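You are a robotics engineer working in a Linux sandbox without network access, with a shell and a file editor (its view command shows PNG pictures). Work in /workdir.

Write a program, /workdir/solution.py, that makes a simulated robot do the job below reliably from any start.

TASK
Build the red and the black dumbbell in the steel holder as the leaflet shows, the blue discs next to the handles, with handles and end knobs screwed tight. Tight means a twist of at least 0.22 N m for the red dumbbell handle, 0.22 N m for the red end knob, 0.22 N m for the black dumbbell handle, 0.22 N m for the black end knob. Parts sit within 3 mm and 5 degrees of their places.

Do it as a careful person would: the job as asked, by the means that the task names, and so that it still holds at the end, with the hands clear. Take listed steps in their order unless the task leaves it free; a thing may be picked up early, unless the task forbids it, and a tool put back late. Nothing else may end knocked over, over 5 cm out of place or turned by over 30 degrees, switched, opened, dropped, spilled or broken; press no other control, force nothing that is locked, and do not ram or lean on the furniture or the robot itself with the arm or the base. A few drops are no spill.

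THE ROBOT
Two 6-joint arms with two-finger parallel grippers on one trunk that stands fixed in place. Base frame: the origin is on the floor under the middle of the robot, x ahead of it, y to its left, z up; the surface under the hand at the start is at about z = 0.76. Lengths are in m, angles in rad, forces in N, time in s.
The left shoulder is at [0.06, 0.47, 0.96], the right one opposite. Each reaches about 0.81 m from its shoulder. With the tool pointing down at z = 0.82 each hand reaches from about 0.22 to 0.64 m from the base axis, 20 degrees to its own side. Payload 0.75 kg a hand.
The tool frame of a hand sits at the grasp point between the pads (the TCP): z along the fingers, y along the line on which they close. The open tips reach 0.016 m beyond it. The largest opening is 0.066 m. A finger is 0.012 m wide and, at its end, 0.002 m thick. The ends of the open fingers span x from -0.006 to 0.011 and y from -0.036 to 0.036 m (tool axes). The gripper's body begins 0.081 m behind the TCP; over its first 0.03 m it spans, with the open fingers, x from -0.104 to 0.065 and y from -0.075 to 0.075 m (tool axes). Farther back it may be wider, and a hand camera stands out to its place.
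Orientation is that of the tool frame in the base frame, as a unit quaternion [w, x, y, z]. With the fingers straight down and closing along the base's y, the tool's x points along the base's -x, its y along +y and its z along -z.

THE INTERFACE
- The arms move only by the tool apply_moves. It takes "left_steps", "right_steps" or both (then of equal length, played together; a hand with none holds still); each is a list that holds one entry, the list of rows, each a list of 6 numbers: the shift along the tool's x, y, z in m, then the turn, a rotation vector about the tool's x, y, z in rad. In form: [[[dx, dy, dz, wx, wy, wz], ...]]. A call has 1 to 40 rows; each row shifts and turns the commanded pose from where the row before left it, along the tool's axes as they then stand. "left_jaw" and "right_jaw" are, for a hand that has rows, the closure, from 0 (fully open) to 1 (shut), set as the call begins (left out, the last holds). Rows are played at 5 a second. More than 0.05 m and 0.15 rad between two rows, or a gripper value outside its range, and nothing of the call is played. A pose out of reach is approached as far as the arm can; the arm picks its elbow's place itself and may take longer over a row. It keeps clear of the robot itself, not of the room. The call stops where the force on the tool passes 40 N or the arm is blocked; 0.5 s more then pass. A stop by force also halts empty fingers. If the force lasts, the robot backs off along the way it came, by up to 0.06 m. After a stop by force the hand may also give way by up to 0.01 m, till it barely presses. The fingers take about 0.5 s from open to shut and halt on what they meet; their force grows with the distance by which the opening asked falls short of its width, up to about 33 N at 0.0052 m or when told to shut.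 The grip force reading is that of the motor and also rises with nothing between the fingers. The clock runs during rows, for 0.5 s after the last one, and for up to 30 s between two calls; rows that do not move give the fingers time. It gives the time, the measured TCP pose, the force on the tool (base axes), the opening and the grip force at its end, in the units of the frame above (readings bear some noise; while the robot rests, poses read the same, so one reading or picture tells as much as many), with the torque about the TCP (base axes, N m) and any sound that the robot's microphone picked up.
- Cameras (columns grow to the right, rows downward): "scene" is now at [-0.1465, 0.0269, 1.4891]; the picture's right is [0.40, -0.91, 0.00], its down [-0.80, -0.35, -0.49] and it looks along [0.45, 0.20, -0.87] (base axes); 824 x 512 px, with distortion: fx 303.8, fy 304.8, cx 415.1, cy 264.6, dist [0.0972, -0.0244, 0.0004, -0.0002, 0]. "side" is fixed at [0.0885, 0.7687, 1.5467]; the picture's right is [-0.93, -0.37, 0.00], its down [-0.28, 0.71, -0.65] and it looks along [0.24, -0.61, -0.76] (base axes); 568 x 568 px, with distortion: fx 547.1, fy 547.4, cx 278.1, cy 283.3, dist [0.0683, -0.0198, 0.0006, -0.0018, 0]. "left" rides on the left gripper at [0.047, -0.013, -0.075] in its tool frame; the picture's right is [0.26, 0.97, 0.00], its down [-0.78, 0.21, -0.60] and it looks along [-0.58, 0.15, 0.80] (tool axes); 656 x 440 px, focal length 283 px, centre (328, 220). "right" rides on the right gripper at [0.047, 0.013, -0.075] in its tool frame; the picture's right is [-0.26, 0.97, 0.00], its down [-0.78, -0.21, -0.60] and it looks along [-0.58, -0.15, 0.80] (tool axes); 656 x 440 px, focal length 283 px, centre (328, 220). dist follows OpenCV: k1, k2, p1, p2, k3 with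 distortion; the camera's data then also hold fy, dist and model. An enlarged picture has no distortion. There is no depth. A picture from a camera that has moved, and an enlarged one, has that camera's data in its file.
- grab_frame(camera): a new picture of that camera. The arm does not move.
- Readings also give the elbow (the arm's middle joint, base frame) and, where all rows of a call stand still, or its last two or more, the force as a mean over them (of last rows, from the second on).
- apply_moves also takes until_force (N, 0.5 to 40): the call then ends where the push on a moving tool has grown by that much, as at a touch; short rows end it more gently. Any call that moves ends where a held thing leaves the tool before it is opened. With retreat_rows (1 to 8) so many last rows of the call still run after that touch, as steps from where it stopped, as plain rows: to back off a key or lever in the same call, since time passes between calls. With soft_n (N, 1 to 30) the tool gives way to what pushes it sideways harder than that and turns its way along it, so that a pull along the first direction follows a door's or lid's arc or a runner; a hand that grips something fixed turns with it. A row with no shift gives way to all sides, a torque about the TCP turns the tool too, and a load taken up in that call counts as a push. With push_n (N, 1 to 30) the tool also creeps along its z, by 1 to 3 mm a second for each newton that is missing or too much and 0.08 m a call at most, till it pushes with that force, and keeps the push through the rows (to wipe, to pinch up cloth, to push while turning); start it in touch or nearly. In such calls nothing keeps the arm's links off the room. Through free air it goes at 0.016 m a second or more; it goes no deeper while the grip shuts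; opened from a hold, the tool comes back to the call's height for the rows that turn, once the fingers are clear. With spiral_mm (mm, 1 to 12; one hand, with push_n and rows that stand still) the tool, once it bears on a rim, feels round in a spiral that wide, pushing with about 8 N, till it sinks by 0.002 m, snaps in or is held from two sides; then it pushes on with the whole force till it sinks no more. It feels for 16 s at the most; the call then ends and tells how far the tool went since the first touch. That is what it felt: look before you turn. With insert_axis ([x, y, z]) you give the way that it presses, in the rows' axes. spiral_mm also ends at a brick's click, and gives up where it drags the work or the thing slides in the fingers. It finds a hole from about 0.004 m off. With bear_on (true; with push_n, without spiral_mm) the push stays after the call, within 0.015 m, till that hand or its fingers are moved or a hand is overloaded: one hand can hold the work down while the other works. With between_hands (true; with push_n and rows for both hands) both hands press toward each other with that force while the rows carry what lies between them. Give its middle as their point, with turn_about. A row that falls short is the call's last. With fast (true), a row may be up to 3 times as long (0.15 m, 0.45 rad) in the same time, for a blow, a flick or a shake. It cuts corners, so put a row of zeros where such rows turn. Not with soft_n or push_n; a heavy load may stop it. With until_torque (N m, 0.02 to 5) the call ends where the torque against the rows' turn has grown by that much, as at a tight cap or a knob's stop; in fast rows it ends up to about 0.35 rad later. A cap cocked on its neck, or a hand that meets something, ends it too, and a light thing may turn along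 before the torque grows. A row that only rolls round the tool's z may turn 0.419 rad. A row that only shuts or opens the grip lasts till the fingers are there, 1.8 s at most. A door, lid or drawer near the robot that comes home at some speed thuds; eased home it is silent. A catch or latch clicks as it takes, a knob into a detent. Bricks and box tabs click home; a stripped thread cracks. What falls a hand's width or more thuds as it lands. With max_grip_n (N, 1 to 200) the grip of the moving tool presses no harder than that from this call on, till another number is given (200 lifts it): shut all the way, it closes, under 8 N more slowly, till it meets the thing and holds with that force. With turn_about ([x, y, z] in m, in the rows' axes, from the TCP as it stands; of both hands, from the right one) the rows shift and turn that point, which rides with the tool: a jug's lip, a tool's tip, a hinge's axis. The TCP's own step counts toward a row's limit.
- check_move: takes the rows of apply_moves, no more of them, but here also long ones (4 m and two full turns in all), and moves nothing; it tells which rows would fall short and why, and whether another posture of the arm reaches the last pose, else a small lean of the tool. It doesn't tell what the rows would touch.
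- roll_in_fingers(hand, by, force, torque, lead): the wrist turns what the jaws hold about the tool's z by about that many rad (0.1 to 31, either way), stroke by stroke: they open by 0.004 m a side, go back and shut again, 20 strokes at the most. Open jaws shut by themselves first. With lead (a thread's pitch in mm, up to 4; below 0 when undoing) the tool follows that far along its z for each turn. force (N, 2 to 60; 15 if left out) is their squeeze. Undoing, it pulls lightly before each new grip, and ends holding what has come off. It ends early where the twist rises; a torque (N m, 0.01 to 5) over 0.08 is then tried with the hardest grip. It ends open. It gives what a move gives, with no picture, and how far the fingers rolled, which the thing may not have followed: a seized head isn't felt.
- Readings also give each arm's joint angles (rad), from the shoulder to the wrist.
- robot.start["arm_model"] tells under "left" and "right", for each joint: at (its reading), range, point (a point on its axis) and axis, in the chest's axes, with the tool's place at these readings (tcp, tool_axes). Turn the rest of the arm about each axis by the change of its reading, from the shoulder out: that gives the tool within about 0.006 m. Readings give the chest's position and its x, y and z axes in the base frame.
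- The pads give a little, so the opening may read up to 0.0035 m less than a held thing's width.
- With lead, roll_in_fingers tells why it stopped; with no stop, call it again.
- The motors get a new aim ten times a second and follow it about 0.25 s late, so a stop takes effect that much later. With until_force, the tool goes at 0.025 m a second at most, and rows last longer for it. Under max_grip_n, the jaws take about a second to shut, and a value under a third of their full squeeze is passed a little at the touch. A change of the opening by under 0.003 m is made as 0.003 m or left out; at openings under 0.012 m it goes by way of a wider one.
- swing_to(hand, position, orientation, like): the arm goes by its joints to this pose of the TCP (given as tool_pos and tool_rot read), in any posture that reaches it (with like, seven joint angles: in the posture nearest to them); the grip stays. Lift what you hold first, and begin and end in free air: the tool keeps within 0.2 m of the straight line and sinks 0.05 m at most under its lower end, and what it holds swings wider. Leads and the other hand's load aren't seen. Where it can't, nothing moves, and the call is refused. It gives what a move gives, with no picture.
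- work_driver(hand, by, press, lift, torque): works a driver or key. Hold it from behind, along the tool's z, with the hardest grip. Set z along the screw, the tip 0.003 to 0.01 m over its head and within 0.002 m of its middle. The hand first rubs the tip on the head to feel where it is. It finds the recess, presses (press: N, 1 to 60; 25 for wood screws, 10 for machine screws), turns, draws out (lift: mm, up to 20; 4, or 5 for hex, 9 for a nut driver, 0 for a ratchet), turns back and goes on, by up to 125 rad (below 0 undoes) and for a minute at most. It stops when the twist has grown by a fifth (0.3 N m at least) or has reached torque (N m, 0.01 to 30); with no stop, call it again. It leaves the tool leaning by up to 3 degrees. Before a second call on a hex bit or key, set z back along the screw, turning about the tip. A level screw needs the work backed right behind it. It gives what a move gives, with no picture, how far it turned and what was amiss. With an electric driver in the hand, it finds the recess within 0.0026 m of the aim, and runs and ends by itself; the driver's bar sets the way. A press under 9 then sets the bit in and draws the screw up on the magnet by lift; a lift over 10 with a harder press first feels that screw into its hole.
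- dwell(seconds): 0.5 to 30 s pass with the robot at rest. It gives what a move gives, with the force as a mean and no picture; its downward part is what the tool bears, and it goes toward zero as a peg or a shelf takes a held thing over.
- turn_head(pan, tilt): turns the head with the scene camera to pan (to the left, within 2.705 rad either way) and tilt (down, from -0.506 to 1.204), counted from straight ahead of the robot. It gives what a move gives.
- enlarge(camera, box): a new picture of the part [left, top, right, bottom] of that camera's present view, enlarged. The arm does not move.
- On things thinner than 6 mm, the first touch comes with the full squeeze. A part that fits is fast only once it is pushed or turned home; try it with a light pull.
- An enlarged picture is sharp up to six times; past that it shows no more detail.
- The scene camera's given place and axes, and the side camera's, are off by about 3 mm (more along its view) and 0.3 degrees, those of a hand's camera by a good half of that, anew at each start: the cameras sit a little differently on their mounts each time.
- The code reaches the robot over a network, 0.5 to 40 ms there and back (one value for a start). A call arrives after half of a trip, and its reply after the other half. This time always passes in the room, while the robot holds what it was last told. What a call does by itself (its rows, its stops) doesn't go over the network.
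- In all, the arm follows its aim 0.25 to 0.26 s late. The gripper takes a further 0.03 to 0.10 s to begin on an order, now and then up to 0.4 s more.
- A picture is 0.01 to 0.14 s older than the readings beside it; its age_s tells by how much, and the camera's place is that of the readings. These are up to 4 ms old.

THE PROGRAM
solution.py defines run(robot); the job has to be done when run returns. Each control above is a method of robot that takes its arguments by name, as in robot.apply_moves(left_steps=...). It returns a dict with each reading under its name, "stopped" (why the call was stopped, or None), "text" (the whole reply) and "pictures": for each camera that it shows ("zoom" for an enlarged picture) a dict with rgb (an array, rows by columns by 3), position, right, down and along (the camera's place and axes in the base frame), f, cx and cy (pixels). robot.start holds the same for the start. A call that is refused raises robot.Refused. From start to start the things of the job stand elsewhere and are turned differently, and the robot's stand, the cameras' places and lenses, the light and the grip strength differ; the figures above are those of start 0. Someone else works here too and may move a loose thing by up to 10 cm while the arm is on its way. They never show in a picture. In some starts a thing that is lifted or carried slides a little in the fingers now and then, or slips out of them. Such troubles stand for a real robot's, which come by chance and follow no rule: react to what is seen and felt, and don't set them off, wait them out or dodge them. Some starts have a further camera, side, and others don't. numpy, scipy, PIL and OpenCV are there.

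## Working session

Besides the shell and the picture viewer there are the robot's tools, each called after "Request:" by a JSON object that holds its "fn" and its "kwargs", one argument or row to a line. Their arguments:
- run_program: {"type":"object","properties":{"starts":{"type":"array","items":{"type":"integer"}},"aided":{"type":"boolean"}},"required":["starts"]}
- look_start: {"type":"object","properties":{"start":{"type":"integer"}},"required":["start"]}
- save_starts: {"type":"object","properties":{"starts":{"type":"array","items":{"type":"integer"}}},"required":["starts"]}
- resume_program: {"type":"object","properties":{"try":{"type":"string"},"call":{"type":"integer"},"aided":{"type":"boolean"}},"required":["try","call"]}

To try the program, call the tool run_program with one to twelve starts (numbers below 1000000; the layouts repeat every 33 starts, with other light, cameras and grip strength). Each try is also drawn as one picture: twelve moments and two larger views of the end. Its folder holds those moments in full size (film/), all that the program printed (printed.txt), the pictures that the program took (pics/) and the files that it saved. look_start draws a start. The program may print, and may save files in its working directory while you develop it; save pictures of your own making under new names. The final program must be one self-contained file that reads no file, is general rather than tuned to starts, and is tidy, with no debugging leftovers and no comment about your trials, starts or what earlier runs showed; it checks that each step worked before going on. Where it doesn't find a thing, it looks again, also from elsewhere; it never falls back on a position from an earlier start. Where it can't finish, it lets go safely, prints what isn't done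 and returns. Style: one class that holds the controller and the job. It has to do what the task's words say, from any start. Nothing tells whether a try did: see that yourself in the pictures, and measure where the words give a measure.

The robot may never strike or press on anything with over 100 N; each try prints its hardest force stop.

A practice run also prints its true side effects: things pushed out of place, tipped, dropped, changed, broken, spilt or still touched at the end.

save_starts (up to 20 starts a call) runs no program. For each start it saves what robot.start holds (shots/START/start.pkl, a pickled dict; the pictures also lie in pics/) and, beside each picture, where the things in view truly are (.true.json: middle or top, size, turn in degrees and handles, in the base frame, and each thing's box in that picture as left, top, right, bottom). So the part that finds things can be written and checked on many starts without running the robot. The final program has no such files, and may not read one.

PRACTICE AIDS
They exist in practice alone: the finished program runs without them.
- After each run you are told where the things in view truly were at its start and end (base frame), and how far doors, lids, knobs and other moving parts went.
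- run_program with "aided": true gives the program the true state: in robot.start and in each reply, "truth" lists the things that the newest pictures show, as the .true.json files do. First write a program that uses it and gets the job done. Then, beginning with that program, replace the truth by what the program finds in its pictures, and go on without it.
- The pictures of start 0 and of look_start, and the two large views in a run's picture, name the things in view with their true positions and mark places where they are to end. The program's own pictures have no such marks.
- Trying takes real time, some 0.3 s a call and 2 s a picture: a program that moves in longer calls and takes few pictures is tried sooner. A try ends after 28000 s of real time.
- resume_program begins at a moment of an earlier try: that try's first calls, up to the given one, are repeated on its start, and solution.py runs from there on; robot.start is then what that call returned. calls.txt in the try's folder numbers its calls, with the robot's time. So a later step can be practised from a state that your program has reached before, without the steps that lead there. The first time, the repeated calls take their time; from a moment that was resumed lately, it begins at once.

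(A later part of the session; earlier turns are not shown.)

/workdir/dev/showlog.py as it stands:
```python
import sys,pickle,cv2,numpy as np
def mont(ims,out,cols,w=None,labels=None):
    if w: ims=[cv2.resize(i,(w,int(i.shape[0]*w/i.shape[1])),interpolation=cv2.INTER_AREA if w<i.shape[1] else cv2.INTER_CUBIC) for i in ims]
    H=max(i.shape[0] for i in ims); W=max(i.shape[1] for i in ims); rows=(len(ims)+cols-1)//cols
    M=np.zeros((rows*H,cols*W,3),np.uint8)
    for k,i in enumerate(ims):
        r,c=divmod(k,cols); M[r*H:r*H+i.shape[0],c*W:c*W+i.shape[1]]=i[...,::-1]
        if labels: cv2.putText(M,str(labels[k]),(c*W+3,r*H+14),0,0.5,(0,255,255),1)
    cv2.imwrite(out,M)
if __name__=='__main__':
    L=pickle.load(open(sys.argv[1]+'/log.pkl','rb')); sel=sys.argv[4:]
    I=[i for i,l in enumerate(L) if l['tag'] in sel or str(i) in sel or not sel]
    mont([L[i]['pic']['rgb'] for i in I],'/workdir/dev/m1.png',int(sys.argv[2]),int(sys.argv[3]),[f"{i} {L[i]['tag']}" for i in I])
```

```bash
cd /workdir; sed -n 1250,1500p dev/main.py; cat dev/wrap.py dev/stress.py
```

```text
        fit = self.sweep(view, ROD_TIP, expected, np.eye(3), lattice((0.012, 0.0003), (0.012, 0.0003), (0, 1)), np.zeros((1, 3)),
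                         0.0002, np.array([0.001, 0.001, 0, 0, 0, 0]))
        return fit.pos if fit.score > 0.45 + 10 * norm(fit.pos - expected) else None

    def sight_tip(self, arm, tip, frame):
        """Holds the part beside and above a rod, and finds the rod's top next to it."""
        for attempt in range(4):
            self.travel(arm, tip - self.lookout(arm, frame, 0.02 + 0.007 * attempt, 0.016) - frame @ arm.held.pos, frame)
            found = self.find_tip(arm, tip)
            if found is not None:
                if norm(found - tip) < 0.006:
                    return found
                tip = found
        raise RuntimeError('the top of the rod is not where it was')

    def thread(self, arm, tower):
        """Lowers the held disc, handle or knob over the dumbbell's rod. After a miss it aims a little aside."""
        part, (seat, rise) = arm.held.part, self.seat(tower)
        tip = seat + UP * rise
        self.check_hold(arm)
        yaw = self.carrying_posture(arm, seat, rise + 0.012).yaw
        for offset in ((0, 0), (0, 0), (1, 0), (-1, 0), (0, 1), (0, -1), (0, 0)):
            tip = self.sight_tip(arm, tip, self.upright(arm, yaw))
            self.check_hold(arm)
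            frame, slack = self.upright(arm, yaw), 0.006 if part.kind == 'knob' else 0.0035
            if self.lower(arm, tip + UP * 0.004 + rot(UP * yaw) @ [*offset, 0] * 0.001, frame, 0.012, slack, 0.0005):
                break
            self.plumb(arm, (tip - frame @ arm.held.pos)[2] + 0.02)
            self.settle(arm)
        else:
            raise RuntimeError(f'the {part.name} does not go on the rod')
        for other in tower.parts:
            other.pos = other.pos + (tip - seat) * [1, 1, 0]
        if part.kind in DISCS:
            self.slide_down(arm, seat[2] - (frame @ arm.held.pos)[2] - 0.001)
        self.release(arm)

    def slide_down(self, arm, height):
        """Takes a disc down its rod in stages. Where it wedges, the hand eases off, and leaves the rest to its weight."""
        start = self.pose(arm, arm.anchor)[0][2]
        for stage in np.linspace(start, height, int((start - height) / 0.012) + 2)[1:]:
            lag = self.plumb(arm, stage)
            if lag > 0.01:
                return self.plumb(arm, stage + lag - 0.003)

    def socket_end(self, arm, tower):
        """Sets the held end into its socket, flats to flats."""
        held = arm.held

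        def fitting_frame():
            yaw = heading(self.holder.frame[:, 0]) - heading(self.upright(arm, 0) @ held.frame[:, 0])
            return self.upright(arm, self.carrying_posture(arm, self.socket(tower), 0.03, yaw + HEXAGON).yaw)

        self.check_hold(arm)
        for _ in range(5):
            frame, seat = fitting_frame(), self.socket(tower)
            self.travel(arm, seat - self.lookout(arm, frame, 0.075, 0.04) - frame @ held.pos, frame)
            if not self.find_socket(arm, tower):
                self.review()
                continue
            if norm(self.socket(tower) - seat) > 0.01:
                continue
            self.check_hold(arm)
            frame, seat = fitting_frame(), self.socket(tower)
            self.travel(arm, seat + UP * 0.05 - frame @ held.pos, frame)
            if self.lower(arm, np.r_[seat[:2], SOCKET_RIM + 0.005], frame, SOCKET_RIM - SOCKET_FLOOR + 0.007, 0.0055, 0.0007):
                return self.release(arm)
            self.plumb(arm, (seat - frame @ held.pos)[2] + 0.04)
            self.settle(arm)
        raise RuntimeError(f'the {held.part.name} does not go into its socket')

    def find_socket(self, arm, tower):
        """Corrects the holder's pose by a close-up of a socket's rim; tells whether that is there."""
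        held, (pos, frame), seat = arm.held, self.pose(arm), self.socket(tower)
        view = self.close_up(arm, seat, 0.16)
        self.hide_column(view, pos + frame @ held.pos, frame @ held.frame, 0.026, 0, held.part.shape.shoulder)
        fit = self.sweep(view, SOCKET, seat, self.holder.frame, lattice((0.015, 0.001), (0.015, 0.001), (0, 1)),
                         lattice((0, 1), (0, 1), (0.06, 0.03)), 0.0005, np.array([0.002, 0.002, 0.001, 0, 0, 0.03]))
        if fit.score > 0.75:
            self.holder = Record(pos=np.r_[(fit.pos - fit.frame[:, 0] * tower.side * SOCKET_OFFSET)[:2], TABLE], frame=fit.frame)
        return fit.score > 0.75

    def screw(self, arm, part, seat):
        """Turns a handle or knob that rests on its thread, stroke by stroke, till it stops.

        A slow stroke from a fresh grip then gives it its twist. A far dumbbell is reached with the hand
        leaning, and in shorter strokes."""
        (pinch, width), obstacles = part.shape.turning_grip, self.around(part.pos)
        bearing, height = self.bearing(arm, part.pos), part.pos[2]

        def effort(way):
            half, lean = way
            frames = np.array([tool_frame(bearing + roll, lean) for roll in np.linspace(-half, half, 13)])
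            return self.strain(arm, part.pos + UP * pinch, 0.012, frames, obstacles)[0].max() + 1 / half + 2 * abs(lean)

        def pose_at(roll, turned=0.0):
            frame = tool_frame(bearing + roll, lean)
            foot = np.r_[part.pos[:2], max(height - THREAD_PITCH * turned / (2 * np.pi), seat[2] - 0.001)]
            return foot + UP * pinch - frame @ (PINCH * UP), frame

        half, lean = min(product(HEXAGON[1:] / 2, LEANS), key=effort)
        roll = self.grip_yaws(part)[0] - bearing if part.kind == 'knob' else half
        pos, frame = pose_at(0)
        self.glide(arm, np.r_[pos[:2], self.pose(arm)[0][2]], frame)
        self.glide(arm, pos + UP * 0.012, frame)
        at, resists = 0.0, False
        while height > seat[2] - 0.004:
            start = half + 0.1 - (half + 0.1 - roll) % (np.pi / 3)
            self.follow(arm, map(pose_at, np.linspace(at, start, int(abs(start - at) / 0.13) + 2)))
            self.align(arm, *pose_at(start), 0.0008)
            self.shut_hand(arm)
            if not -0.0045 < self.gap(arm) - width < 0.003:
                raise RuntimeError(f'the {arm.name} hand did not get hold of the {part.name}')
            stroke, pace = (0.5, 0.02) if resists else (start + half, 0.12 if height - seat[2] > 0.0025 else 0.07)
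            turns = np.linspace(0, stroke, int(stroke / pace) + 2)[1:]
            stopped = self.follow(arm, (pose_at(start - turn, turn) for turn in turns), until_torque=TIGHT if resists else 0.2)
            at = roll = wrap(yaw_and_tilt(self.pose(arm)[1])[0] - bearing)
            self.open_hand(arm)
            if stopped and resists:
                return self.withdraw(arm, part)
            height, resists = height - THREAD_PITCH * (start - roll) / (2 * np.pi), bool(stopped)
        raise RuntimeError(f'the {part.name} does not get tight')

    # ---------------------------------------------------------------- the job

    def use(self, arm):
        for other in self.arms.values():
            if other is not arm:
                self.park(other)

    def fetch(self, part, tower):
        """Gets a part into a hand that reaches its dumbbell, by way of the other hand if need be."""
        for other in self.parts:
            if other.lost and other is not part:
                with suppress(RuntimeError):
                    self.seek(other)
        for _ in range(10):
            if part.lost:
                self.seek(part)
            if tilt_of(part.frame) > 0.1:
                self.stand_up(part)
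                continue
            way, place = self.route(part, tower)
            self.pick(way, part, part.shape.grip)
            if place is None:
                return way.arm
            self.set_down(way.arm, place)
        raise RuntimeError(f'the {part.name} cannot be brought to the holder')

    def confirm(self, arm, part, seat, heights):
        """Looks whether a part is on its dumbbell, at about one of these heights over its seat; gives the true one."""
        frame, slack = self.pose(arm)[1], 0.004
        inward = -np.sign(wrap(yaw_and_tilt(frame)[0] - self.bearing(arm, seat)))
        for roll, height in product((0, 0.7 * inward), heights):
            part.pos, part.mounted = seat + UP * height, True
            part.frame = self.holder.frame if part.kind == 'end' else np.eye(3)
            self.hover(arm, part, part.shape.grip[0], rot(UP * roll) @ frame)
            if self.locate(arm, part) and norm((part.pos - seat)[:2]) < 0.006 and -slack < part.pos[2] - seat[2] < max(heights) + slack:
                return part.pos[2] - seat[2]
        part.mounted, part.lost = False, True

    def mount(self, part, tower):
        """Brings a part to its seat and makes it fast, going on from wherever an earlier attempt left it."""
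        seat = self.seat(tower)[0]
        arm, thread = self.nearest_arm(seat), THREADS.get(part.kind, 0)
        if part.mounted or part.lost and norm((part.pos - seat)[:2]) < 0.02:
            self.use(arm)
            self.confirm(arm, part, seat, np.unique([thread, thread / 2, 0]))
        if not part.mounted:
            arm = self.fetch(part, tower)
            (self.socket_end if part.kind == 'end' else self.thread)(arm, tower)
            seat = self.seat(tower)[0]
            if self.confirm(arm, part, seat, [thread]) is None:
                raise RuntimeError(f'the {part.name} is not on its seat')
        if thread:
            self.screw(arm, part, seat)
            height = self.confirm(arm, part, seat, [0, thread / 2, thread])
            if height is None or height > 0.0025:
                raise RuntimeError(f'the {part.name} stopped short of its seat')
        tower.parts.append(part)

    def let_go(self):
        """Sets down whatever the hands hold, and takes them out of the way."""
        for arm in sorted(self.arms.values(), key=lambda arm: arm.parked):
            if not arm.parked:
                self.settle(arm)
            if arm.held:
                self.set_down(arm)
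            elif self.gap(arm) < 0.06:
                self.open_hand(arm)
            self.park(arm)

    def persist(self, step, *arguments):
        """Does a step; when it goes wrong, clears the hands, looks again and repeats it."""
        for attempt in range(ATTEMPTS):
            try:
                if attempt:
                    self.let_go()
                    if self.parts:
                        self.review()
                return step(*arguments)
            except self.troubles as trouble:
                print(f'Trouble: {trouble}.')
                if attempt == ATTEMPTS - 1:
                    raise

    def prepare(self):
        self.persist(self.survey)
        for arm in self.arms.values():
            self.persist(self.calibrate, arm)
            self.park(arm)
        side = 1 if self.holder.frame[1, 0] > 0 else -1
        self.towers['red'].side, self.towers['black'].side = side, -side

    def build(self):
        try:
            self.prepare()
            for kind in LEAFLET:
                for tower in self.towers.values():
                    self.persist(self.mount, self.choose(tower, kind), tower)
            print('Both dumbbells are built, with handles and knobs tight.')
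        except self.troubles as trouble:
            print(f'Giving up: {trouble}.')
            for tower in self.towers.values():
                print(f'Not done on the {tower.colour} dumbbell:', ', '.join(LEAFLET[len(tower.parts):]) or 'nothing')
        for _ in range(3):
            with suppress(*self.troubles):
                return self.let_go()


def run(robot):
    DumbbellBuilder(robot).build()
import sys,pickle,os,time,copy,traceback; sys.path.insert(0,'/workdir/dev')
from main import *
np.set_printoptions(precision=2,suppress=True,linewidth=220)
class Spy:
    """records calls, pictures and truth"""
    def __init__(s,robot,start=None,n=0):
        s.r=robot; s.start=dict(robot.start); s.Refused=robot.Refused; s.truth=robot.start.get('truth'); s.n=n; s.pic=None
        if start is not None:
            st=pickle.load(open(f'/workdir/shots/{start}/start.pkl','rb')); s.start['arm_model']=st['arm_model']; s.start['pictures']=st['pictures']
    def __getattr__(s,k):
        def f(**kw):
            r=getattr(s.r,k)(**kw); s.n+=1
            if r.get('pictures'):
                s.pic=list(r['pictures'].values())[0]
                if r.get('truth'): s.truth=r['truth']
            x=[l for l in r['text'].split('\n') if l and not l.startswith(('left_','right_','chest','head','clock','left joints','right joints','pictures','truth'))]
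            if x and k not in('enlarge','grab_frame'): print('   >>',s.n,str(x)[:300])
            return r
        return f
class Dev(DumbbellBuilder):
    def __init__(s,robot,start=None,n=0):
        s.log=[]; s.moves=[]; s.states={}; s.score=0; super().__init__(Spy(robot,start,n))
    def mark(s,*a):
        """state to resume from"""
        print(f'#{s.robot.n} t={s.reply["clock"]:.0f}',*a); s.states[s.robot.n]=pickle.dumps((s.arms,s.parts,s.holder,s.towers,s.bare_table,a))
    def restore(s,run):
        s.arms,s.parts,s.holder,s.towers,s.bare_table,a=pickle.loads(pickle.load(open(f'/workdir/runs/{run}/states.pkl','rb'))[s.robot.n])
        for p in s.parts: p.shape=KINDS[p.kind]
        return a
    def look(s,camera,*a,**k):
        v=super().look(camera,*a,**k); pic=dict(s.robot.pic); pic['rgb']=cv2.imencode('.jpg',pic['rgb'],[1,98,cv2.IMWRITE_JPEG_SAMPLING_FACTOR,cv2.IMWRITE_JPEG_SAMPLING_FACTOR_444])[1]
        f=sys._getframe(1); tag=f.f_code.co_name
        if tag=='close_up': tag=f.f_back.f_code.co_name
        arm=s.arms.get(camera)
        s.log.append(dict(tag=tag,cam=camera,n=s.robot.n,pic=pic,view={k:x for k,x in vars(v).items() if k not in('image','masks','clear')},truth=s.robot.truth,tracks=[],
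            pose=s.pose(arm) if arm else None,arm=s.lean_copy(arm) if arm else None,
            parts=[{k:x for k,x in vars(p).items() if k!='shape'} for p in s.parts],holder=s.holder and (s.holder.pos,s.holder.frame))); return v
    def lean_copy(s,arm):
        a=copy.copy(arm); a.mounts=[np.mean(arm.mounts,0)]
        if a.held: a.held=copy.copy(a.held); a.held.part=copy.copy(a.held.part)
        return a
    def track(s,view,shape,colour,pos,frame,spread,reach,pivot=0.0):
        r=super().track(view,shape,colour,pos,frame,spread,reach,pivot)
        if s.log and abs(view.f-s.log[-1]['view']['f'])<1e-6 and len(s.log[-1]['tracks'])<120: s.log[-1]['tracks'].append(dict(vpos=view.pos,vaxes=view.axes,shape=shape,colour=colour,pos=pos,frame=frame,spread=spread,reach=reach,out=r))
        return r
    def sweep(s,*a):
        r=super().sweep(*a); s.score=r.score; return r
    def command(s,arm,aims,*a,**k):
        try: return super().command(arm,aims,*a,**k)
        finally:
            r=s.reply; n=arm.name; f=sys._getframe(1); s.moves.append(dict(n=s.robot.n,by=f.f_code.co_name,by2=f.f_back.f_code.co_name,arm=n,aim=arm.aim,anchor=arm.anchor,lead=arm.lead,q=s.joints(arm),pose=s.pose(arm),F=np.r_[r[n+'_ft_force'],r[n+'_torque']],held=arm.held.part.kind if arm.held else None,t=r['clock'],gap=s.gap(arm)))
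    def align(s,arm,pos,frame,tol):
        n=s.robot.n; super().align(arm,pos,frame,tol); p,m=s.pose(arm); print('     align',s.robot.n-n,(p-pos)*1000,np.degrees(rotvec(m@frame.T)))
    def plumb(s,arm,height,*a):
        p0=s.pose(arm)[0]; r=super().plumb(arm,height,*a); print('     plumb %.0f lag %.1f'%((height-p0[2])*1000,r*1000),(s.pose(arm)[0]-p0)[:2]*1000); return r
    def report(s,what,part,p):
        c=part.pos+part.frame[:,2]*part.shape.height/2; t=s.true(c)
        print('   ',what,part.name,not part.lost,'%.2f'%s.score,'moved',(part.pos-p)*1000,'err',(c-t['centre'])*1000 if t else None,'tilt %.0f'%np.degrees(tilt_of(part.frame)),t and t['tilt'],'p',len(s.log)-1)
    def locate(s,arm,part,*a):
        p=part.pos
        try: return super().locate(arm,part,*a)
        finally: s.report('locate',part,p)
    def inspect(s,part,*a):
        p=part.pos
        try: return super().inspect(part,*a)
        finally: s.report('inspect',part,p)
    def check_hold(s,arm,*a):
        h=arm.held; p0,m0=h.pos,h.frame; r=super().check_hold(arm,*a); p,m=s.pose(arm); c=p+m@(h.pos+h.frame[:,2]*h.part.shape.height/2); t=s.true(c)
        print('    hold',h.pos is not p0,'%.2f'%s.score,h.pos*1000,'d',(h.pos-p0)*1000,np.degrees(rotvec(h.frame@m0.T)),'err',(c-t['centre'])*1000 if t else None,'tilt %.1f'%np.degrees(tilt_of(m@h.frame)),t and t['tilt'],'p',len(s.log)-1); return r
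    def find_socket(s,arm,t):
        p=s.socket(t); r=super().find_socket(arm,t); print('    socket',r,'%.2f'%s.score,(s.socket(t)-p)*1000,'p',len(s.log)-1); return r
    def find_tip(s,arm,e):
        r=super().find_tip(arm,e); print('    tip','%.2f'%s.score,None if r is None else (r-e)*1000,'p',len(s.log)-1); return r
    def pick(s,way,part,*a):
        print('   pick',way.arm.name,part.name,'lean %.0f roll %.0f cost %.1f'%(np.degrees(way.lean),np.degrees(wrap(way.yaw-s.bearing(way.arm,part.pos))),way.cost)); r=super().pick(way,part,*a); print('    gap',s.gap(way.arm)); return r
    def set_down(s,arm,*a,**k):
        p=arm.held.part; super().set_down(arm,*a,**k); print('   set_down',p.name,p.pos*1000)
    def stand_up(s,part):
        print('   stand_up',part.name,part.pos*1000,part.frame[:,2]); return super().stand_up(part)
    def review(s):
        p=s.holder.pos; super().review(); print('   review holder moved',(s.holder.pos-p)*1000,'p',len(s.log)-1)
    def mount(s,part,tower):
        s.mark(len(s.towers['red'].parts)+len(s.towers['black'].parts),tower.colour,part.kind); return super().mount(part,tower)
    def calibrate(s,arm):
        super().calibrate(arm); print(np.degrees(arm.fit[:6]),arm.fit[6:9]*1000,np.degrees(arm.fit[9:12]),arm.fit[12:15]*1000,np.degrees(arm.fit[15:]))
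    def let_go(s):
        print('   let_go',s.robot.n,'p',len(s.log)); s.save(); return super().let_go()
    def save(s): pickle.dump(dict(log=s.log,moves=s.moves),open('log.pkl','wb')); pickle.dump(s.states,open('states.pkl','wb'))
    def true(s,pos,name='',tol=.015):
        T=[t for t in s.robot.truth or [] if name in t['name'] and norm(np.array(t['centre'])-pos)<tol]
        return min(T,key=lambda t:norm(np.array(t['centre'])-pos),default=None)
def go(robot,cls=Dev,job=None,resume=None):
    import contextlib
    with open('dev.txt','w') as f, contextlib.redirect_stdout(f): b=go2(robot,cls,job,resume)
    L=[l.strip()[:60] for l in open('dev.txt') if l.startswith(('END','ERROR','Giving','Trouble'))]; print(len(L),'lines;',' | '.join(L[-2:]))
def go2(robot,cls=Dev,job=None,resume=None):
    b=cls(robot,*resume[1:]) if resume else cls(robot)
    try:
        if resume: b.restore(resume[0])
        if job: job(b)
        else: b.build()
    except Exception as e:
        print('ERROR',b.robot.n,traceback.format_exc()[-900:])
    finally:
        try: b.look('scene',np.array([412,256]),500)
        finally: b.save(); print('END',b.robot.n,'cpu %.0f'%time.process_time(),[len(t.parts) for t in b.towers.values()])
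    return b
from wrap import *
class Stress(Dev):
    rate=.07; undo=True
    def __init__(s,robot):
        super().__init__(robot); st=robot.start; s.rng=np.random.default_rng(int(abs(st['left_tool_pos'][0]*1e4+st['right_tool_pos'][1]*1e5)+time.time())); s.fuse=None; s.tested=set(); s.busy=False
    def hold_of(s,arm,part,*a):
        s.fuse=s.rng.uniform(0,1)**2*70 if s.rng.uniform()<s.rate else None; return super().hold_of(arm,part,*a)
    def follow(s,arm,poses,**k):
        poses=list(poses)
        if arm.held and s.fuse is not None and sys._getframe(1).f_code.co_name in('travel','glide','plumb'):
            if s.fuse<len(poses):
                n=int(s.fuse)+1; s.fuse=None; super().follow(arm,poses[:n]); p,m=s.pose(arm); print('!drop',arm.held.part.name,(p+m@arm.held.pos)*1000,'p',len(s.log))
                s.command(arm,[arm.aim]*4,jaw=0); s.command(arm,[arm.aim]*4,jaw=1); arm.held.gap=1; s.command(arm,[arm.aim])
            s.fuse-=len(poses)
        return super().follow(arm,poses,**k)
    def withdraw(s,arm,part):
        if s.undo and sys._getframe(1).f_code.co_name=='screw' and part.name not in s.tested:
            s.tested.add(part.name); s.shut_hand(arm); p,m=s.pose(arm); c=np.r_[part.pos[:2],p[2]]; T=[]
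            for a in np.arange(1,17)*.02:
                R=rot(UP*a); s.follow(arm,[(c+R@(p-c),R@m)]*2); T.append((np.degrees(rotvec(s.pose(arm)[1]@m.T)[2]),s.reply[arm.name+'_torque'][2]))
            print('!undo',part.name,' '.join('%.0f:%.2f'%t for t in T)); s.open_hand(arm); s.again=True
        return super().withdraw(arm,part)
    def mount(s,part,tower):
        s.again=False; super().mount(part,tower)
        if s.again: tower.parts.pop(); super().mount(part,tower)
```

```bash
cd /workdir; sed -n 733,746p dev/main.py; cat dev/stats.py; ls runs/031_start31; for s in 31 7; do echo == $s; python3 dev/stats.py 031_start$s | cut -c1-220 | head -50; done
```

```text
        """Places on the table with nothing but wood around them."""
        places = self.table_grid(TABLE, 0.025)
        wood = sample(view.masks['wood'], project(view, places[:, None] + lathe([(r, 0) for r in (0.01, 0.025, 0.04, 0.05)], 24)))
        return list(places[wood.mean(1) > 0.98])

    def spot(self, view, kind, colour, places, frames=(np.eye(3),), spread=STANDING):
        """All that looks like a part of this kind and colour, the likeliest first."""
        shape, found = KINDS[kind], []
        for score, place, frame in self.search(view, shape, colour, places, frames):
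            away = (place - view.pos) * [1, 1, 0] / norm((place - view.pos)[:2])
            fits = [self.track(view, shape, colour, place + away * shift, frame @ rot(UP * spin), spread, 0.005, shape.shoulder / 2)
                    for spin in ((0, np.pi / 6) if kind in ('end', 'knob') else (0,))
                    for shift in ((-0.007, 0, 0.007, 0.014) if kind == 'handle' else (0,))]
            fit = max(fits, key=lambda fit: fit.support)
import sys,re,glob,numpy as np
np.set_printoptions(precision=1,suppress=True,linewidth=200)
num=lambda s:[float(x) for x in re.findall(r'-?\d+\.?\d*(?:e-?\d+)?',s)]
for f in sorted(sum((glob.glob(f'/workdir/runs/{a}*/dev.txt') for a in sys.argv[1:]),[])):
    print('==',f.split('/')[-2]); step='';lift=0;first=False;prev=''; last=''
    def out(*a):
        global last
        print(step if step!=last else '   ',*a); last=step
    for l in open(f):
        l=l.rstrip()
        if l.startswith('#'): step=l
        if l.strip().startswith('pick'): lift+=1; first=True; pk=l.strip()
        m=re.match(r'\s+hold (\w+) (\S+) \[(.*?)\] d \[(.*?)\] \[(.*?)\]',l)
        if m:
            d,r=np.array(num(m[4])),np.array(num(m[5]))
            if m[1]=='False' or float(m[2])<.65 or np.linalg.norm(d)>(3 if first else 1) or np.linalg.norm(r)>(2.5 if first else 1): out('lift',lift,'first' if first else 'later','hold',m[1],m[2],d,r,l[l.rindex('p'):])
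            first=False
        m=re.match(r'\s+locate (.*) (True|False) (\S+) moved \[(.*?)\]',l)
        if m and (m[2]=='False' or float(m[3])<.65 or np.linalg.norm(num(m[4]))>6): out(l.strip()[:130])
        m=re.match(r'\s+tip (\S+) (.*) p',l)
        if m and (float(m[1])<.5 or np.linalg.norm(num(m[2]))>3.5): out(l.strip())
        m=re.match(r'\s+plumb (-\d+) lag (\S+) (.*)',l)
        if m and ((abs(float(m[2]))>7 and 'align' in prev) or np.linalg.norm(num(m[3]))>5): out('|',prev.strip()[:40],'|',l.strip())
        if l.strip().startswith(('ERROR','END','Trace','!','Trouble','Giving','Not done','inspect','stand_up','review')): out(l[:200])
        if '>>' in l and 'torque grew' not in l: out(l[:200])
        prev=l
calls.txt
dev.txt
film
film.png
log.pkl
pics
printed.txt
solution.py
states.pkl
== 31
== 031_start31
#71 t=158 1 black end !drop black end [331.21  23.59 787.95] p 29
    Trouble: the black end slipped out of the right hand.
       review holder moved [0. 0. 0.] p 29
#96 t=210 1 black end     inspect blue disc of the black dumbbell False 0.83 moved [0. 0. 0.] err [-3.02  2.05  0.  ] tilt 0 0 p 30
        inspect blue disc of the black dumbbell False 0.83 moved [0. 0. 0.] err [-3.02  2.05  0.  ] tilt 0 0 p 32
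        inspect blue disc of the black dumbbell False 0.83 moved [0. 0. 0.] err [-3.02  2.05  0.  ] tilt 0 0 p 33
        inspect blue disc of the black dumbbell False 0.83 moved [0. 0. 0.] err [-3.02  2.05  0.  ] tilt 0 0 p 36
        inspect blue disc of the black dumbbell False 0.83 moved [0. 0. 0.] err [-3.02  2.05  0.  ] tilt 0 0 p 37
        inspect blue disc of the black dumbbell False 0.83 moved [0. 0. 0.] err [-3.02  2.05  0.  ] tilt 0 0 p 38
        inspect blue disc of the black dumbbell False 0.83 moved [0. 0. 0.] err [-3.02  2.05  0.  ] tilt 0 0 p 39
        inspect black end True 0.60 moved [-1.37 -2.3  20.73] err [-3.24  2.23  0.23] tilt 0 0 p 44
#159 t=346 2 red yellow     inspect blue disc of the black dumbbell True 0.87 moved [-0.53 -0.63  0.61] err [-3.55  1.42  0.61] tilt 0 0 p 50
#368 t=776 8 red handle | align 1 [-0.71  0.31  0.97] [-0.03 -0.36 | plumb -13 lag 7.9 [ 2.11 -1.69]
    lift 11 later hold True 0.69 [ 1.1 -0.1  2.5] [-0.1  0.1 -0. ] p 89
    !undo red handle 1:-0.16 2:-0.13 3:-0.22 4:-0.28 6:-0.19 6:-0.44 7:-0.49 8:-0.51 9:-0.57 11:-0.51 12:-0.50 13:-0.41 14:-0.41 16:-0.31 17:-0.23 18:-0.25
#482 t=1054 9 black handle !undo black handle 2:-0.18 3:-0.13 3:-0.18 5:-0.24 6:-0.21 6:-0.55 8:-0.50 9:-0.47 10:-0.39 11:-0.36 13:-0.31 14:-0.29 15:-0.25 16:-0.18 17:-0.18 19:-0.10
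#839 t=1876 16 red knob !undo red knob 1:-0.21 2:-0.30 3:-0.20 5:-0.25 5:-0.28 6:-0.56 7:-0.51 8:-0.45 10:-0.45 11:-0.39 12:-0.37 13:-0.30 15:-0.28 16:-0.28 17:-0.20 18:-0.16
#976 t=2237 17 black knob | align 4 [ 0.54 -0.21 -1.53] [ 0.    0.02 | plumb -21 lag 8.2 [ 1.33 -2.39]
    !drop black knob [ 331.5   -21.29 1028.96] p 154
       >> 1014 ['heard: thud']
    Trouble: the black knob slipped out of the left hand.
       review holder moved [0. 0. 0.] p 154
#1020 t=2339 17 black knob     inspect black knob True 0.82 moved [ 34.1  -40.04  21.6 ] err None tilt 180 None p 155
       stand_up black knob [365.59 -59.73 785.6 ] [-0. -0. -1.]
        inspect black knob True 0.15 moved [12.12 -6.93 20.68] err None tilt 90 None p 159
       stand_up black knob [ 367.01 -252.5   780.68] [-0.83 -0.56  0.  ]
        inspect black knob True 0.02 moved [0.39 0.14 0.31] err None tilt 90 None p 160
        inspect black knob True 0.07 moved [-1.05 -0.68 -0.17] err None tilt 0 None p 164
    !undo black knob 1:-0.14 3:-0.13 3:-0.39 5:-0.33 6:-0.36 7:-0.48 8:-0.44 9:-0.37 10:-0.38 11:-0.35 13:-0.32 14:-0.28 15:-0.20 17:-0.22 17:-0.15 19:-0.11
#1206 t=2828 17 black knob locate black knob True 0.54 moved [ 1.32  3.04 -4.97] err [-3.03  5.07 13.53] tilt 0 0 p 175
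    END 1230 cpu 111 [9, 9]
== 7
== 031_start7
#209 t=441 5 black green !drop green disc of the black dumbbell [278.79 -28.22 787.44] p 53
    Trouble: the green disc of the black dumbbell slipped out of the left hand.
       review holder moved [0. 0. 0.] p 53
#250 t=528 5 black green     inspect blue disc of the black dumbbell False 0.89 moved [0. 0. 0.] err [-5.06 -1.09  0.  ] tilt 0 0 p 54
        inspect blue disc of the black dumbbell False 0.89 moved [0. 0. 0.] err [-5.06 -1.09  0.  ] tilt 0 0 p 56
        inspect blue disc of the black dumbbell False 0.89 moved [0. 0. 0.] err [-5.06 -1.09  0.  ] tilt 0 0 p 57
        inspect green disc of the black dumbbell True 0.62 moved [-0.28  2.3  19.96] err [-5.22 -1.91 -0.29] tilt 0 0 p 64
    locate green disc of the black dumbbell False 0.31 moved [0. 0. 0.] err [-6.26 -2.52  1.25] tilt 0 0 p 69
    locate green disc of the black dumbbell False 0.33 moved [0. 0. 0.] err [-6.26 -2.52  1.25] tilt 0 0 p 70
    Trouble: the green disc of the black dumbbell is not on its seat.
       review holder moved [0. 0. 0.] p 71
#317 t=676 5 black green locate green disc of the black dumbbell False 0.28 moved [0. 0. 0.] err [-6.26 -2.52  1.25] tilt 0 0 p 72
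    locate green disc of the black dumbbell False 0.30 moved [0. 0. 0.] err [-6.26 -2.52  1.25] tilt 0 0 p 73
        inspect blue disc of the black dumbbell True 0.55 moved [-0.34 -0.39 -0.09] err [-5.39 -1.48 -0.09] tilt 0 0 p 74
        inspect green disc of the black dumbbell False 0.55 moved [0. 0. 0.] err [-6.26 -2.52  1.25] tilt 0 0 p 75
        inspect green disc of the black dumbbell False 0.55 moved [0. 0. 0.] err [-6.26 -2.52  1.25] tilt 0 0 p 77
        inspect green disc of the black dumbbell False 0.55 moved [0. 0. 0.] err [-6.26 -2.52  1.25] tilt 0 0 p 78
        inspect green disc of the black dumbbell False 0.30 moved [0. 0. 0.] err [-6.26 -2.52  1.25] tilt 0 0 p 79
        inspect green disc of the black dumbbell False 0.30 moved [0. 0. 0.] err [-6.26 -2.52  1.25] tilt 0 0 p 80
        inspect green disc of the black dumbbell False 0.30 moved [0. 0. 0.] err [-6.26 -2.52  1.25] tilt 0 0 p 82
        inspect green disc of the black dumbbell False 0.30 moved [0. 0. 0.] err [-6.26 -2.52  1.25] tilt 0 0 p 83
        inspect green disc of the black dumbbell False 0.30 moved [0. 0. 0.] err [-6.26 -2.52  1.25] tilt 0 0 p 84
        inspect green disc of the black dumbbell False 0.30 moved [0. 0. 0.] err [-6.26 -2.52  1.25] tilt 0 0 p 85
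        inspect green disc of the black dumbbell False 0.30 moved [0. 0. 0.] err [-6.26 -2.52  1.25] tilt 0 0 p 87
        inspect green disc of the black dumbbell False 0.30 moved [0. 0. 0.] err [-6.26 -2.52  1.25] tilt 0 0 p 88
        inspect green disc of the black dumbbell False 0.30 moved [0. 0. 0.] err [-6.26 -2.52  1.25] tilt 0 0 p 89
        inspect green disc of the black dumbbell False 0.30 moved [0. 0. 0.] err [-6.26 -2.52  1.25] tilt 0 0 p 90
        inspect green disc of the black dumbbell False 0.30 moved [0. 0. 0.] err [-6.26 -2.52  1.25] tilt 0 0 p 92
        inspect green disc of the black dumbbell False 0.30 moved [0. 0. 0.] err [-6.26 -2.52  1.25] tilt 0 0 p 93
        inspect green disc of the black dumbbell False 0.30 moved [0. 0. 0.] err [-6.26 -2.52  1.25] tilt 0 0 p 94
        inspect green disc of the black dumbbell False 0.30 moved [0. 0. 0.] err [-6.26 -2.52  1.25] tilt 0 0 p 95
        inspect green disc of the black dumbbell True 0.29 moved [-0.77 -0.06 42.26] err [-7.14 -4.24 -4.83] tilt 32 23 p 96
       stand_up green disc of the black dumbbell [392.98  93.42 851.76] [-0.01 -0.53  0.85]
        inspect green disc of the black dumbbell True 0.89 moved [-0.18 -0.08 -0.17] err [-7.2  -2.55 -0.42] tilt 0 0 p 100
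    lift 11 later hold False 0.54 [0. 0. 0.] [0. 0. 0.] p 106
#465 t=1030 7 black blue | align 6 [-0.03 -0.7   0.02] [-0.02  0.23 | plumb -22 lag 7.2 [ 0.86 -1.47]
#496 t=1094 8 red handle !undo red handle 2:-0.11 2:-0.12 3:-0.25 4:-0.24 6:-0.19 6:-0.41 7:-0.51 9:-0.44 10:-0.43 11:-0.39 12:-0.34 13:-0.35 15:-0.22 16:-0.23 18:-0.17 19:-0.15
#596 t=1340 9 black handle lift 16 later hold True 0.78 [ 2.5 -0.4  3.6] [0.2 1.  0. ] p 132
    !undo black handle 1:-0.20 2:-0.20 3:-0.19 5:-0.20 6:-0.21 6:-0.42 8:-0.45 9:-0.45 10:-0.40 11:-0.34 13:-0.27 14:-0.24 15:-0.22 16:-0.16 17:-0.11 18:-0.10
#751 t=1708 11 black blue lift 18 later hold True 0.90 [ 1.4 -0.1  4.9] [0.1 2.9 0. ] p 145
#778 t=1763 12 red green lift 19 later hold True 0.88 [-0.3 -0.1  2.3] [0.1 1.4 0. ] p 150
#881 t=1986 15 black yellow | align 4 [ 0.09 -0.2  -0.38] [0.07 0.33 0 | plumb -17 lag 7.7 [ 1.29 -2.5 ]
#932 t=2098 16 red knob | align 8 [ 0.3  -0.94 -2.76] [-0.2  -0.13 | plumb -9 lag 9.2 [-0.11  0.24]
    lift 25 later hold True 0.80 [-0.4  0.   0.2] [-0.2 -2.   0. ] p 178
    !undo red knob 1:-0.23 2:-0.20 3:-0.19 5:-0.23 5:-0.26 6:-0.46 7:-0.44 9:-0.40 10:-0.38 11:-0.30 13:-0.25 14:-0.11 15:-0.08 16:-0.10 17:-0.10 19:-0.12
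#1075 t=2467 17 black knob !undo black knob 1:-0.09 2:-0.12 3:-0.22 4:-0.32 5:-0.34 6:-0.33 7:-0.51 8:-0.47 10:-0.44 11:-0.40 12:-0.39 13:-0.33 15:-0.28 16:-0.22 17:-0.19 18:-0.24
#1214 t=2840 17 black knob END 1237 cpu 124 [9, 9]
```

View /workdir/runs/031_start7/film.png

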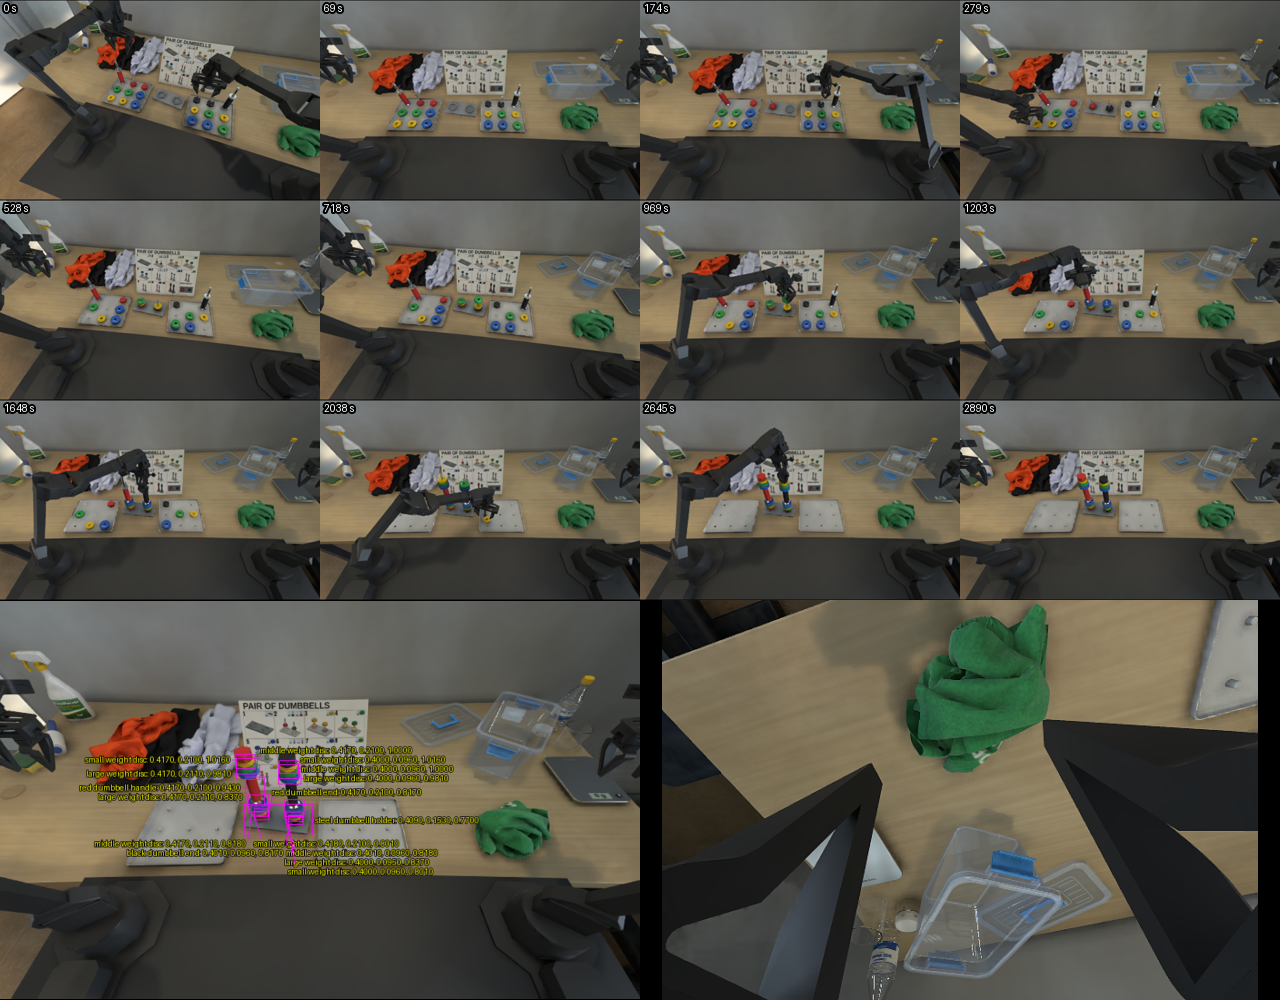

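```bash
cd /workdir; awk '/^#250/,/^#317/' runs/031_start7/dev.txt | cut -c1-200; cat dev/show.py
```

```text
#250 t=528 5 black green
    inspect blue disc of the black dumbbell False 0.89 moved [0. 0. 0.] err [-5.06 -1.09  0.  ] tilt 0 0 p 54
    inspect blue disc of the black dumbbell False 0.89 moved [0. 0. 0.] err [-5.06 -1.09  0.  ] tilt 0 0 p 56
    inspect blue disc of the black dumbbell False 0.89 moved [0. 0. 0.] err [-5.06 -1.09  0.  ] tilt 0 0 p 57
    inspect green disc of the black dumbbell True 0.62 moved [-0.28  2.3  19.96] err [-5.22 -1.91 -0.29] tilt 0 0 p 64
   pick left green disc of the black dumbbell lean 0 roll 0 cost 0.0
    locate green disc of the black dumbbell True 0.90 moved [-0.29 -0.93  0.19] err [-5.51 -2.84 -0.1 ] tilt 0 0 p 65
     align 5 [ 0.2   0.25 -0.51] [0.08 0.18 0.08]
     plumb -19 lag 2.6 [ 0.88 -0.75]
     plumb -6 lag 2.7 [0.02 0.68]
     plumb 35 lag -4.7 [-0.79  1.54]
    gap 0.0536
    hold True 0.91 [ 1.95  0.02 17.43] d [ 0.43  0.03 -0.03] [-0.11 -0.07 -0.  ] err [-5.38 -2.27  0.56] tilt 0.8 1 p 66
    tip 0.64 [-0.43 -0.36  0.  ] p 67
    hold True 0.87 [ 1.95  0.05 17.43] d [-0.01  0.03 -0.01] [-0.09 -0.05 -0.  ] err [-7.14 -1.58  0.35] tilt 1.4 1 p 68
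     align 6 [0.46 0.11 1.01] [-0.22 -0.39 -0.05]
     plumb -13 lag 6.6 [ 1.96 -1.63]
     plumb -10 lag 5.9 [-0.33  0.08]
     plumb -16 lag 14.3 [ 1.  -1.6]
     plumb -3 lag 5.1 [-1.15  1.91]
     plumb 35 lag -7.9 [-2.14  2.06]
    locate green disc of the black dumbbell False 0.31 moved [0. 0. 0.] err [-6.26 -2.52  1.25] tilt 0 0 p 69
    locate green disc of the black dumbbell False 0.33 moved [0. 0. 0.] err [-6.26 -2.52  1.25] tilt 0 0 p 70
Trouble: the green disc of the black dumbbell is not on its seat.
   let_go 313 p 71
   review holder moved [0. 0. 0.] p 71
#317 t=676 5 black green
import sys,pickle; sys.path.insert(0,'/workdir/dev')
from main import *
from showlog import mont
np.set_printoptions(precision=2,suppress=True,linewidth=220)
def load(run): return pickle.load(open(f'/workdir/runs/{run}/log.pkl','rb'))
def rgb(l): return cv2.imdecode(l['pic']['rgb'],1)
B=DumbbellBuilder.__new__(DumbbellBuilder); B.towers={c:Record(colour=c,parts=[],side=0) for c in('red','black')}; B.felt=[]; B.parts=[]
def view(l,hide=True):
    v=B.new_view({**l['pic'],'rgb':rgb(l)}); vars(v).update(l['view'])
    if hide and l['arm']: B.hide_fingers(B.on_tool(l['arm'],v),v.gap)
    return v
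def dots(im,uv,col,r=1):
    for u in uv:
        if abs(u).max()<5000: cv2.circle(im,tuple((u*16).round().astype(int).tolist()),int(12*r),col,-1,cv2.LINE_AA,4)
def draw(im,v,sh,o,colour=None,k=1):
    sc=lambda u:(u+.5)*k-.5
    for c,_,_ in B.curves(sh,colour,True):
        dots(im,sc(project(v,B.contour(v,sh,c,o.pos,o.frame,40)[0]@o.frame.T+o.pos)),(255,0,255))
    if getattr(o,'support',0): dots(im,sc(o.pixels),(0,255,255),.7)
    u=sc(project(v,o.pos)); cv2.putText(im,'%.2f %.2f'%(getattr(o,'support',0),getattr(o,'score',0)),(int(np.clip(u[0],0,im.shape[1]-40)),int(np.clip(u[1],12,im.shape[0]))),0,.45,(255,255,255),1)
def overlay(l,k=1,minsup=0.0):
    im=cv2.resize(rgb(l),None,fx=k,fy=k,interpolation=cv2.INTER_CUBIC); T=l['tracks']
    if l['tag'] in('locate','check_hold'): T=T[-1:]
    if l['tag']=='inspect': T=sorted([t for t in T if hasattr(t['out'],'evidence')],key=lambda t:t['out'].evidence)[-1:] or T
    for t in T:
        if t['out'].support>=minsup: draw(im,Record(**{**l['view'],'pos':t['vpos'],'axes':t['vaxes']}),t['shape'],t['out'],t['colour'],k)
    return im
if __name__=='__main__':
    L=load(sys.argv[1])['log']; sel=sys.argv[4:]; raw='raw' in sel
    I=[i for i,l in enumerate(L) if l['tag'] in sel or str(i) in sel or str(i-len(L)) in sel or not sel]; w=int(sys.argv[3])
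    mont([rgb(L[i]) if raw else overlay(L[i],max(1,w/rgb(L[i]).shape[1]),0.5 if L[i]['cam']=='scene' else 0) for i in I],'/workdir/dev/m1.png',int(sys.argv[2]),w,[f"{i} {L[i]['tag']} #{L[i]['n']}" for i in I])
```

```bash
cd /workdir; for s in 30 16; do python3 dev/stats.py 031_start$s | cut -c1-200 | head -70; done
```

```text
== 031_start30
#49 t=118 0 red end locate red end False 0.28 moved [0. 0. 0.] err None tilt 0 None p 24
    Trouble: the red end is not where it was expected.
       review holder moved [0. 0. 0.] p 25
#77 t=184 0 red end     inspect red end True 0.88 moved [ 12.53 -40.26  12.37] err [-1.77  4.31  0.21] tilt 102 102 p 26
       stand_up red end [291.79   4.71 796.37] [-0.08 -0.98 -0.21]
    | align 10 [-1.2   0.96 -0.78] [ 0.22 -0.0 | plumb -7 lag 7.1 [0.69 0.09]
    Trouble: the right hand did not get hold of the red end.
       review holder moved [0. 0. 0.] p 28
#103 t=260 0 red end    stand_up red end [291.98   3.22 796.01] [-0.08 -0.97 -0.21]
    locate red end False 0.30 moved [0. 0. 0.] err None tilt 102 None p 29
    Trouble: the red end is not where it was expected.
       review holder moved [0. 0. 0.] p 30
#109 t=276 0 red end     inspect red end True 0.71 moved [ 50.2  -14.61 -16.07] err [ 0.54  3.48 -3.12] tilt 93 90 p 31
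       stand_up red end [342.18 -11.39 779.94] [-0.67 -0.74 -0.05]
    Trouble: the right hand did not get hold of the red end.
       review holder moved [0. 0. 0.] p 33
#125 t=324 0 red end    stand_up red end [341.66 -12.81 780.89] [-0.69 -0.73 -0.  ]
    Trouble: the right hand did not get hold of the red end.
       review holder moved [0. 0. 0.] p 35
#140 t=362 0 red end    stand_up red end [341.6  -12.6  780.94] [-0.67 -0.74 -0.01]
    Trouble: the right hand did not get hold of the red end.
       review holder moved [0. 0. 0.] p 37
#153 t=393 0 red end    stand_up red end [341.53 -12.85 780.78] [-0.68 -0.74 -0.  ]
    Trouble: the right hand did not get hold of the red end.
    Giving up: the right hand did not get hold of the red end.
    Not done on the red dumbbell: end, yellow, green, blue, handle, blue, green, yellow, knob
    Not done on the black dumbbell: end, yellow, green, blue, handle, blue, green, yellow, knob
    END 166 cpu 60 [0, 0]
== 031_start16
#125 t=282 2 red yellow !drop yellow disc of the red dumbbell [279.99 514.76 766.94] p 35
    Trouble: the yellow disc of the red dumbbell slipped out of the left hand.
       review holder moved [0. 0. 0.] p 35
#141 t=308 2 red yellow     inspect yellow disc of the red dumbbell True 0.96 moved [-1.88 -0.39  0.51] err [-4.95 -8.31  1.01] tilt 0 0 p 36
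#342 t=724 8 red handle tip 0.27 None p 72
    tip 0.29 None p 73
    tip 0.05 None p 74
    tip 0.04 None p 75
    Trouble: the top of the rod is not where it was.
       review holder moved [0. 0. 0.] p 78
#376 t=788 8 red handle lift 13 first hold True 0.65 [-1.8  0.2  3.3] [ 0.  -1.1 -0. ] p 80
    tip 0.05 None p 81
    tip 0.05 None p 82
    tip 0.08 None p 83
    tip 0.00 None p 84
    Trouble: the top of the rod is not where it was.
    lift 13 later hold True 0.62 [ 2.8  0.4 -1.8] [-0.2  1.  -0. ] p 85
    lift 13 later hold True 0.83 [ 1.1 -0.1 -1.2] [0.1 1.  0. ] p 86
       review holder moved [0. 0. 0.] p 87
#408 t=844 8 red handle lift 14 first hold True 0.70 [-1.8 -0.1  2.6] [ 0.1 -1.1 -0. ] p 89
    tip 0.04 None p 90
    tip 0.27 None p 91
    tip 0.05 None p 92
    tip 0.01 None p 93
    Trouble: the top of the rod is not where it was.
    lift 14 later hold True 0.63 [ 0.5 -0.   0. ] [-0.   0.2  0. ] p 94
    !drop red handle [467.2  200.65 889.5 ] p 95
       >> 428 ['heard: thud']
    Trouble: the red handle slipped out of the left hand.
       review holder moved [0. 0. 0.] p 95
#434 t=884 8 red handle     inspect red handle False 0.63 moved [0. 0. 0.] err None tilt 0 None p 96
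        inspect red handle True 0.51 moved [70.42 17.9  15.79] err [-3.87 -7.78 -1.1 ] tilt 91 89 p 98
       stand_up red handle [538.3  216.89 779.79] [ 0.16  0.99 -0.01]
    locate red handle False 0.57 moved [0. 0. 0.] err [-3.87 -7.78 -1.1 ] tilt 91 89 p 99
    Trouble: the red handle is not where it was expected.
       review holder moved [0. 0. 0.] p 100
#448 t=922 8 red handle     inspect red handle False 0.28 moved [0. 0. 0.] err [-3.87 -7.78 -1.1 ] tilt 91 89 p 101
        inspect red handle True 0.39 moved [-0.04 -0.52 -0.05] err [-3.48 -8.4  -3.06] tilt 92 89 p 103
       stand_up red handle [538.27 216.37 779.74] [ 0.16  0.99 -0.03]
    locate red handle True 0.58 moved [0.23 2.45 1.66] err [-3.9  -5.8   1.61] tilt 90 89 p 104
    !drop red handle [538.25 217.33 799.26] p 105
    Trouble: the red handle slipped out of the left hand.
       review holder moved [0. 0. 0.] p 105
#473 t=995 8 red handle     inspect red handle True 0.59 moved [-8.04 -5.68 30.4 ] err None tilt 90 None p 106
       stand_up red handle [529.38 211.76 794.4 ] [0.16 0.99 0.  ]
    locate red handle True 0.63 moved [  4.99   3.99 -16.84] err [-4.16 -7.86 -2.24] tilt 90 89 p 107
    locate red handle True 0.58 moved [0.62 1.57 2.84] err [-3.75 -6.26  1.35] tilt 89 89 p 108
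    lift 17 first hold False 0.50 [0. 0. 0.] [0. 0. 0.] p 109
    lift 17 later hold False 0.10 [0. 0. 0.] [0. 0. 0.] p 110
    lift 17 later hold False 0.52 [0. 0. 0.] [0. 0. 0.] p 111
        inspect red handle True 0.78 moved [7.61 1.7  1.36] err [-4.78 -7.41  0.86] tilt 0 0 p 112
    tip 0.36 None p 115
    tip 0.20 None p 116
    tip 0.40 None p 117
    tip 0.20 None p 118
    Trouble: the top of the rod is not where it was.
    Giving up: the top of the rod is not where it was.
    Not done on the red dumbbell: handle, blue, green, yellow, knob
    Not done on the black dumbbell: handle, blue, green, yellow, knob
    END 534 cpu 103 [4, 4]
```

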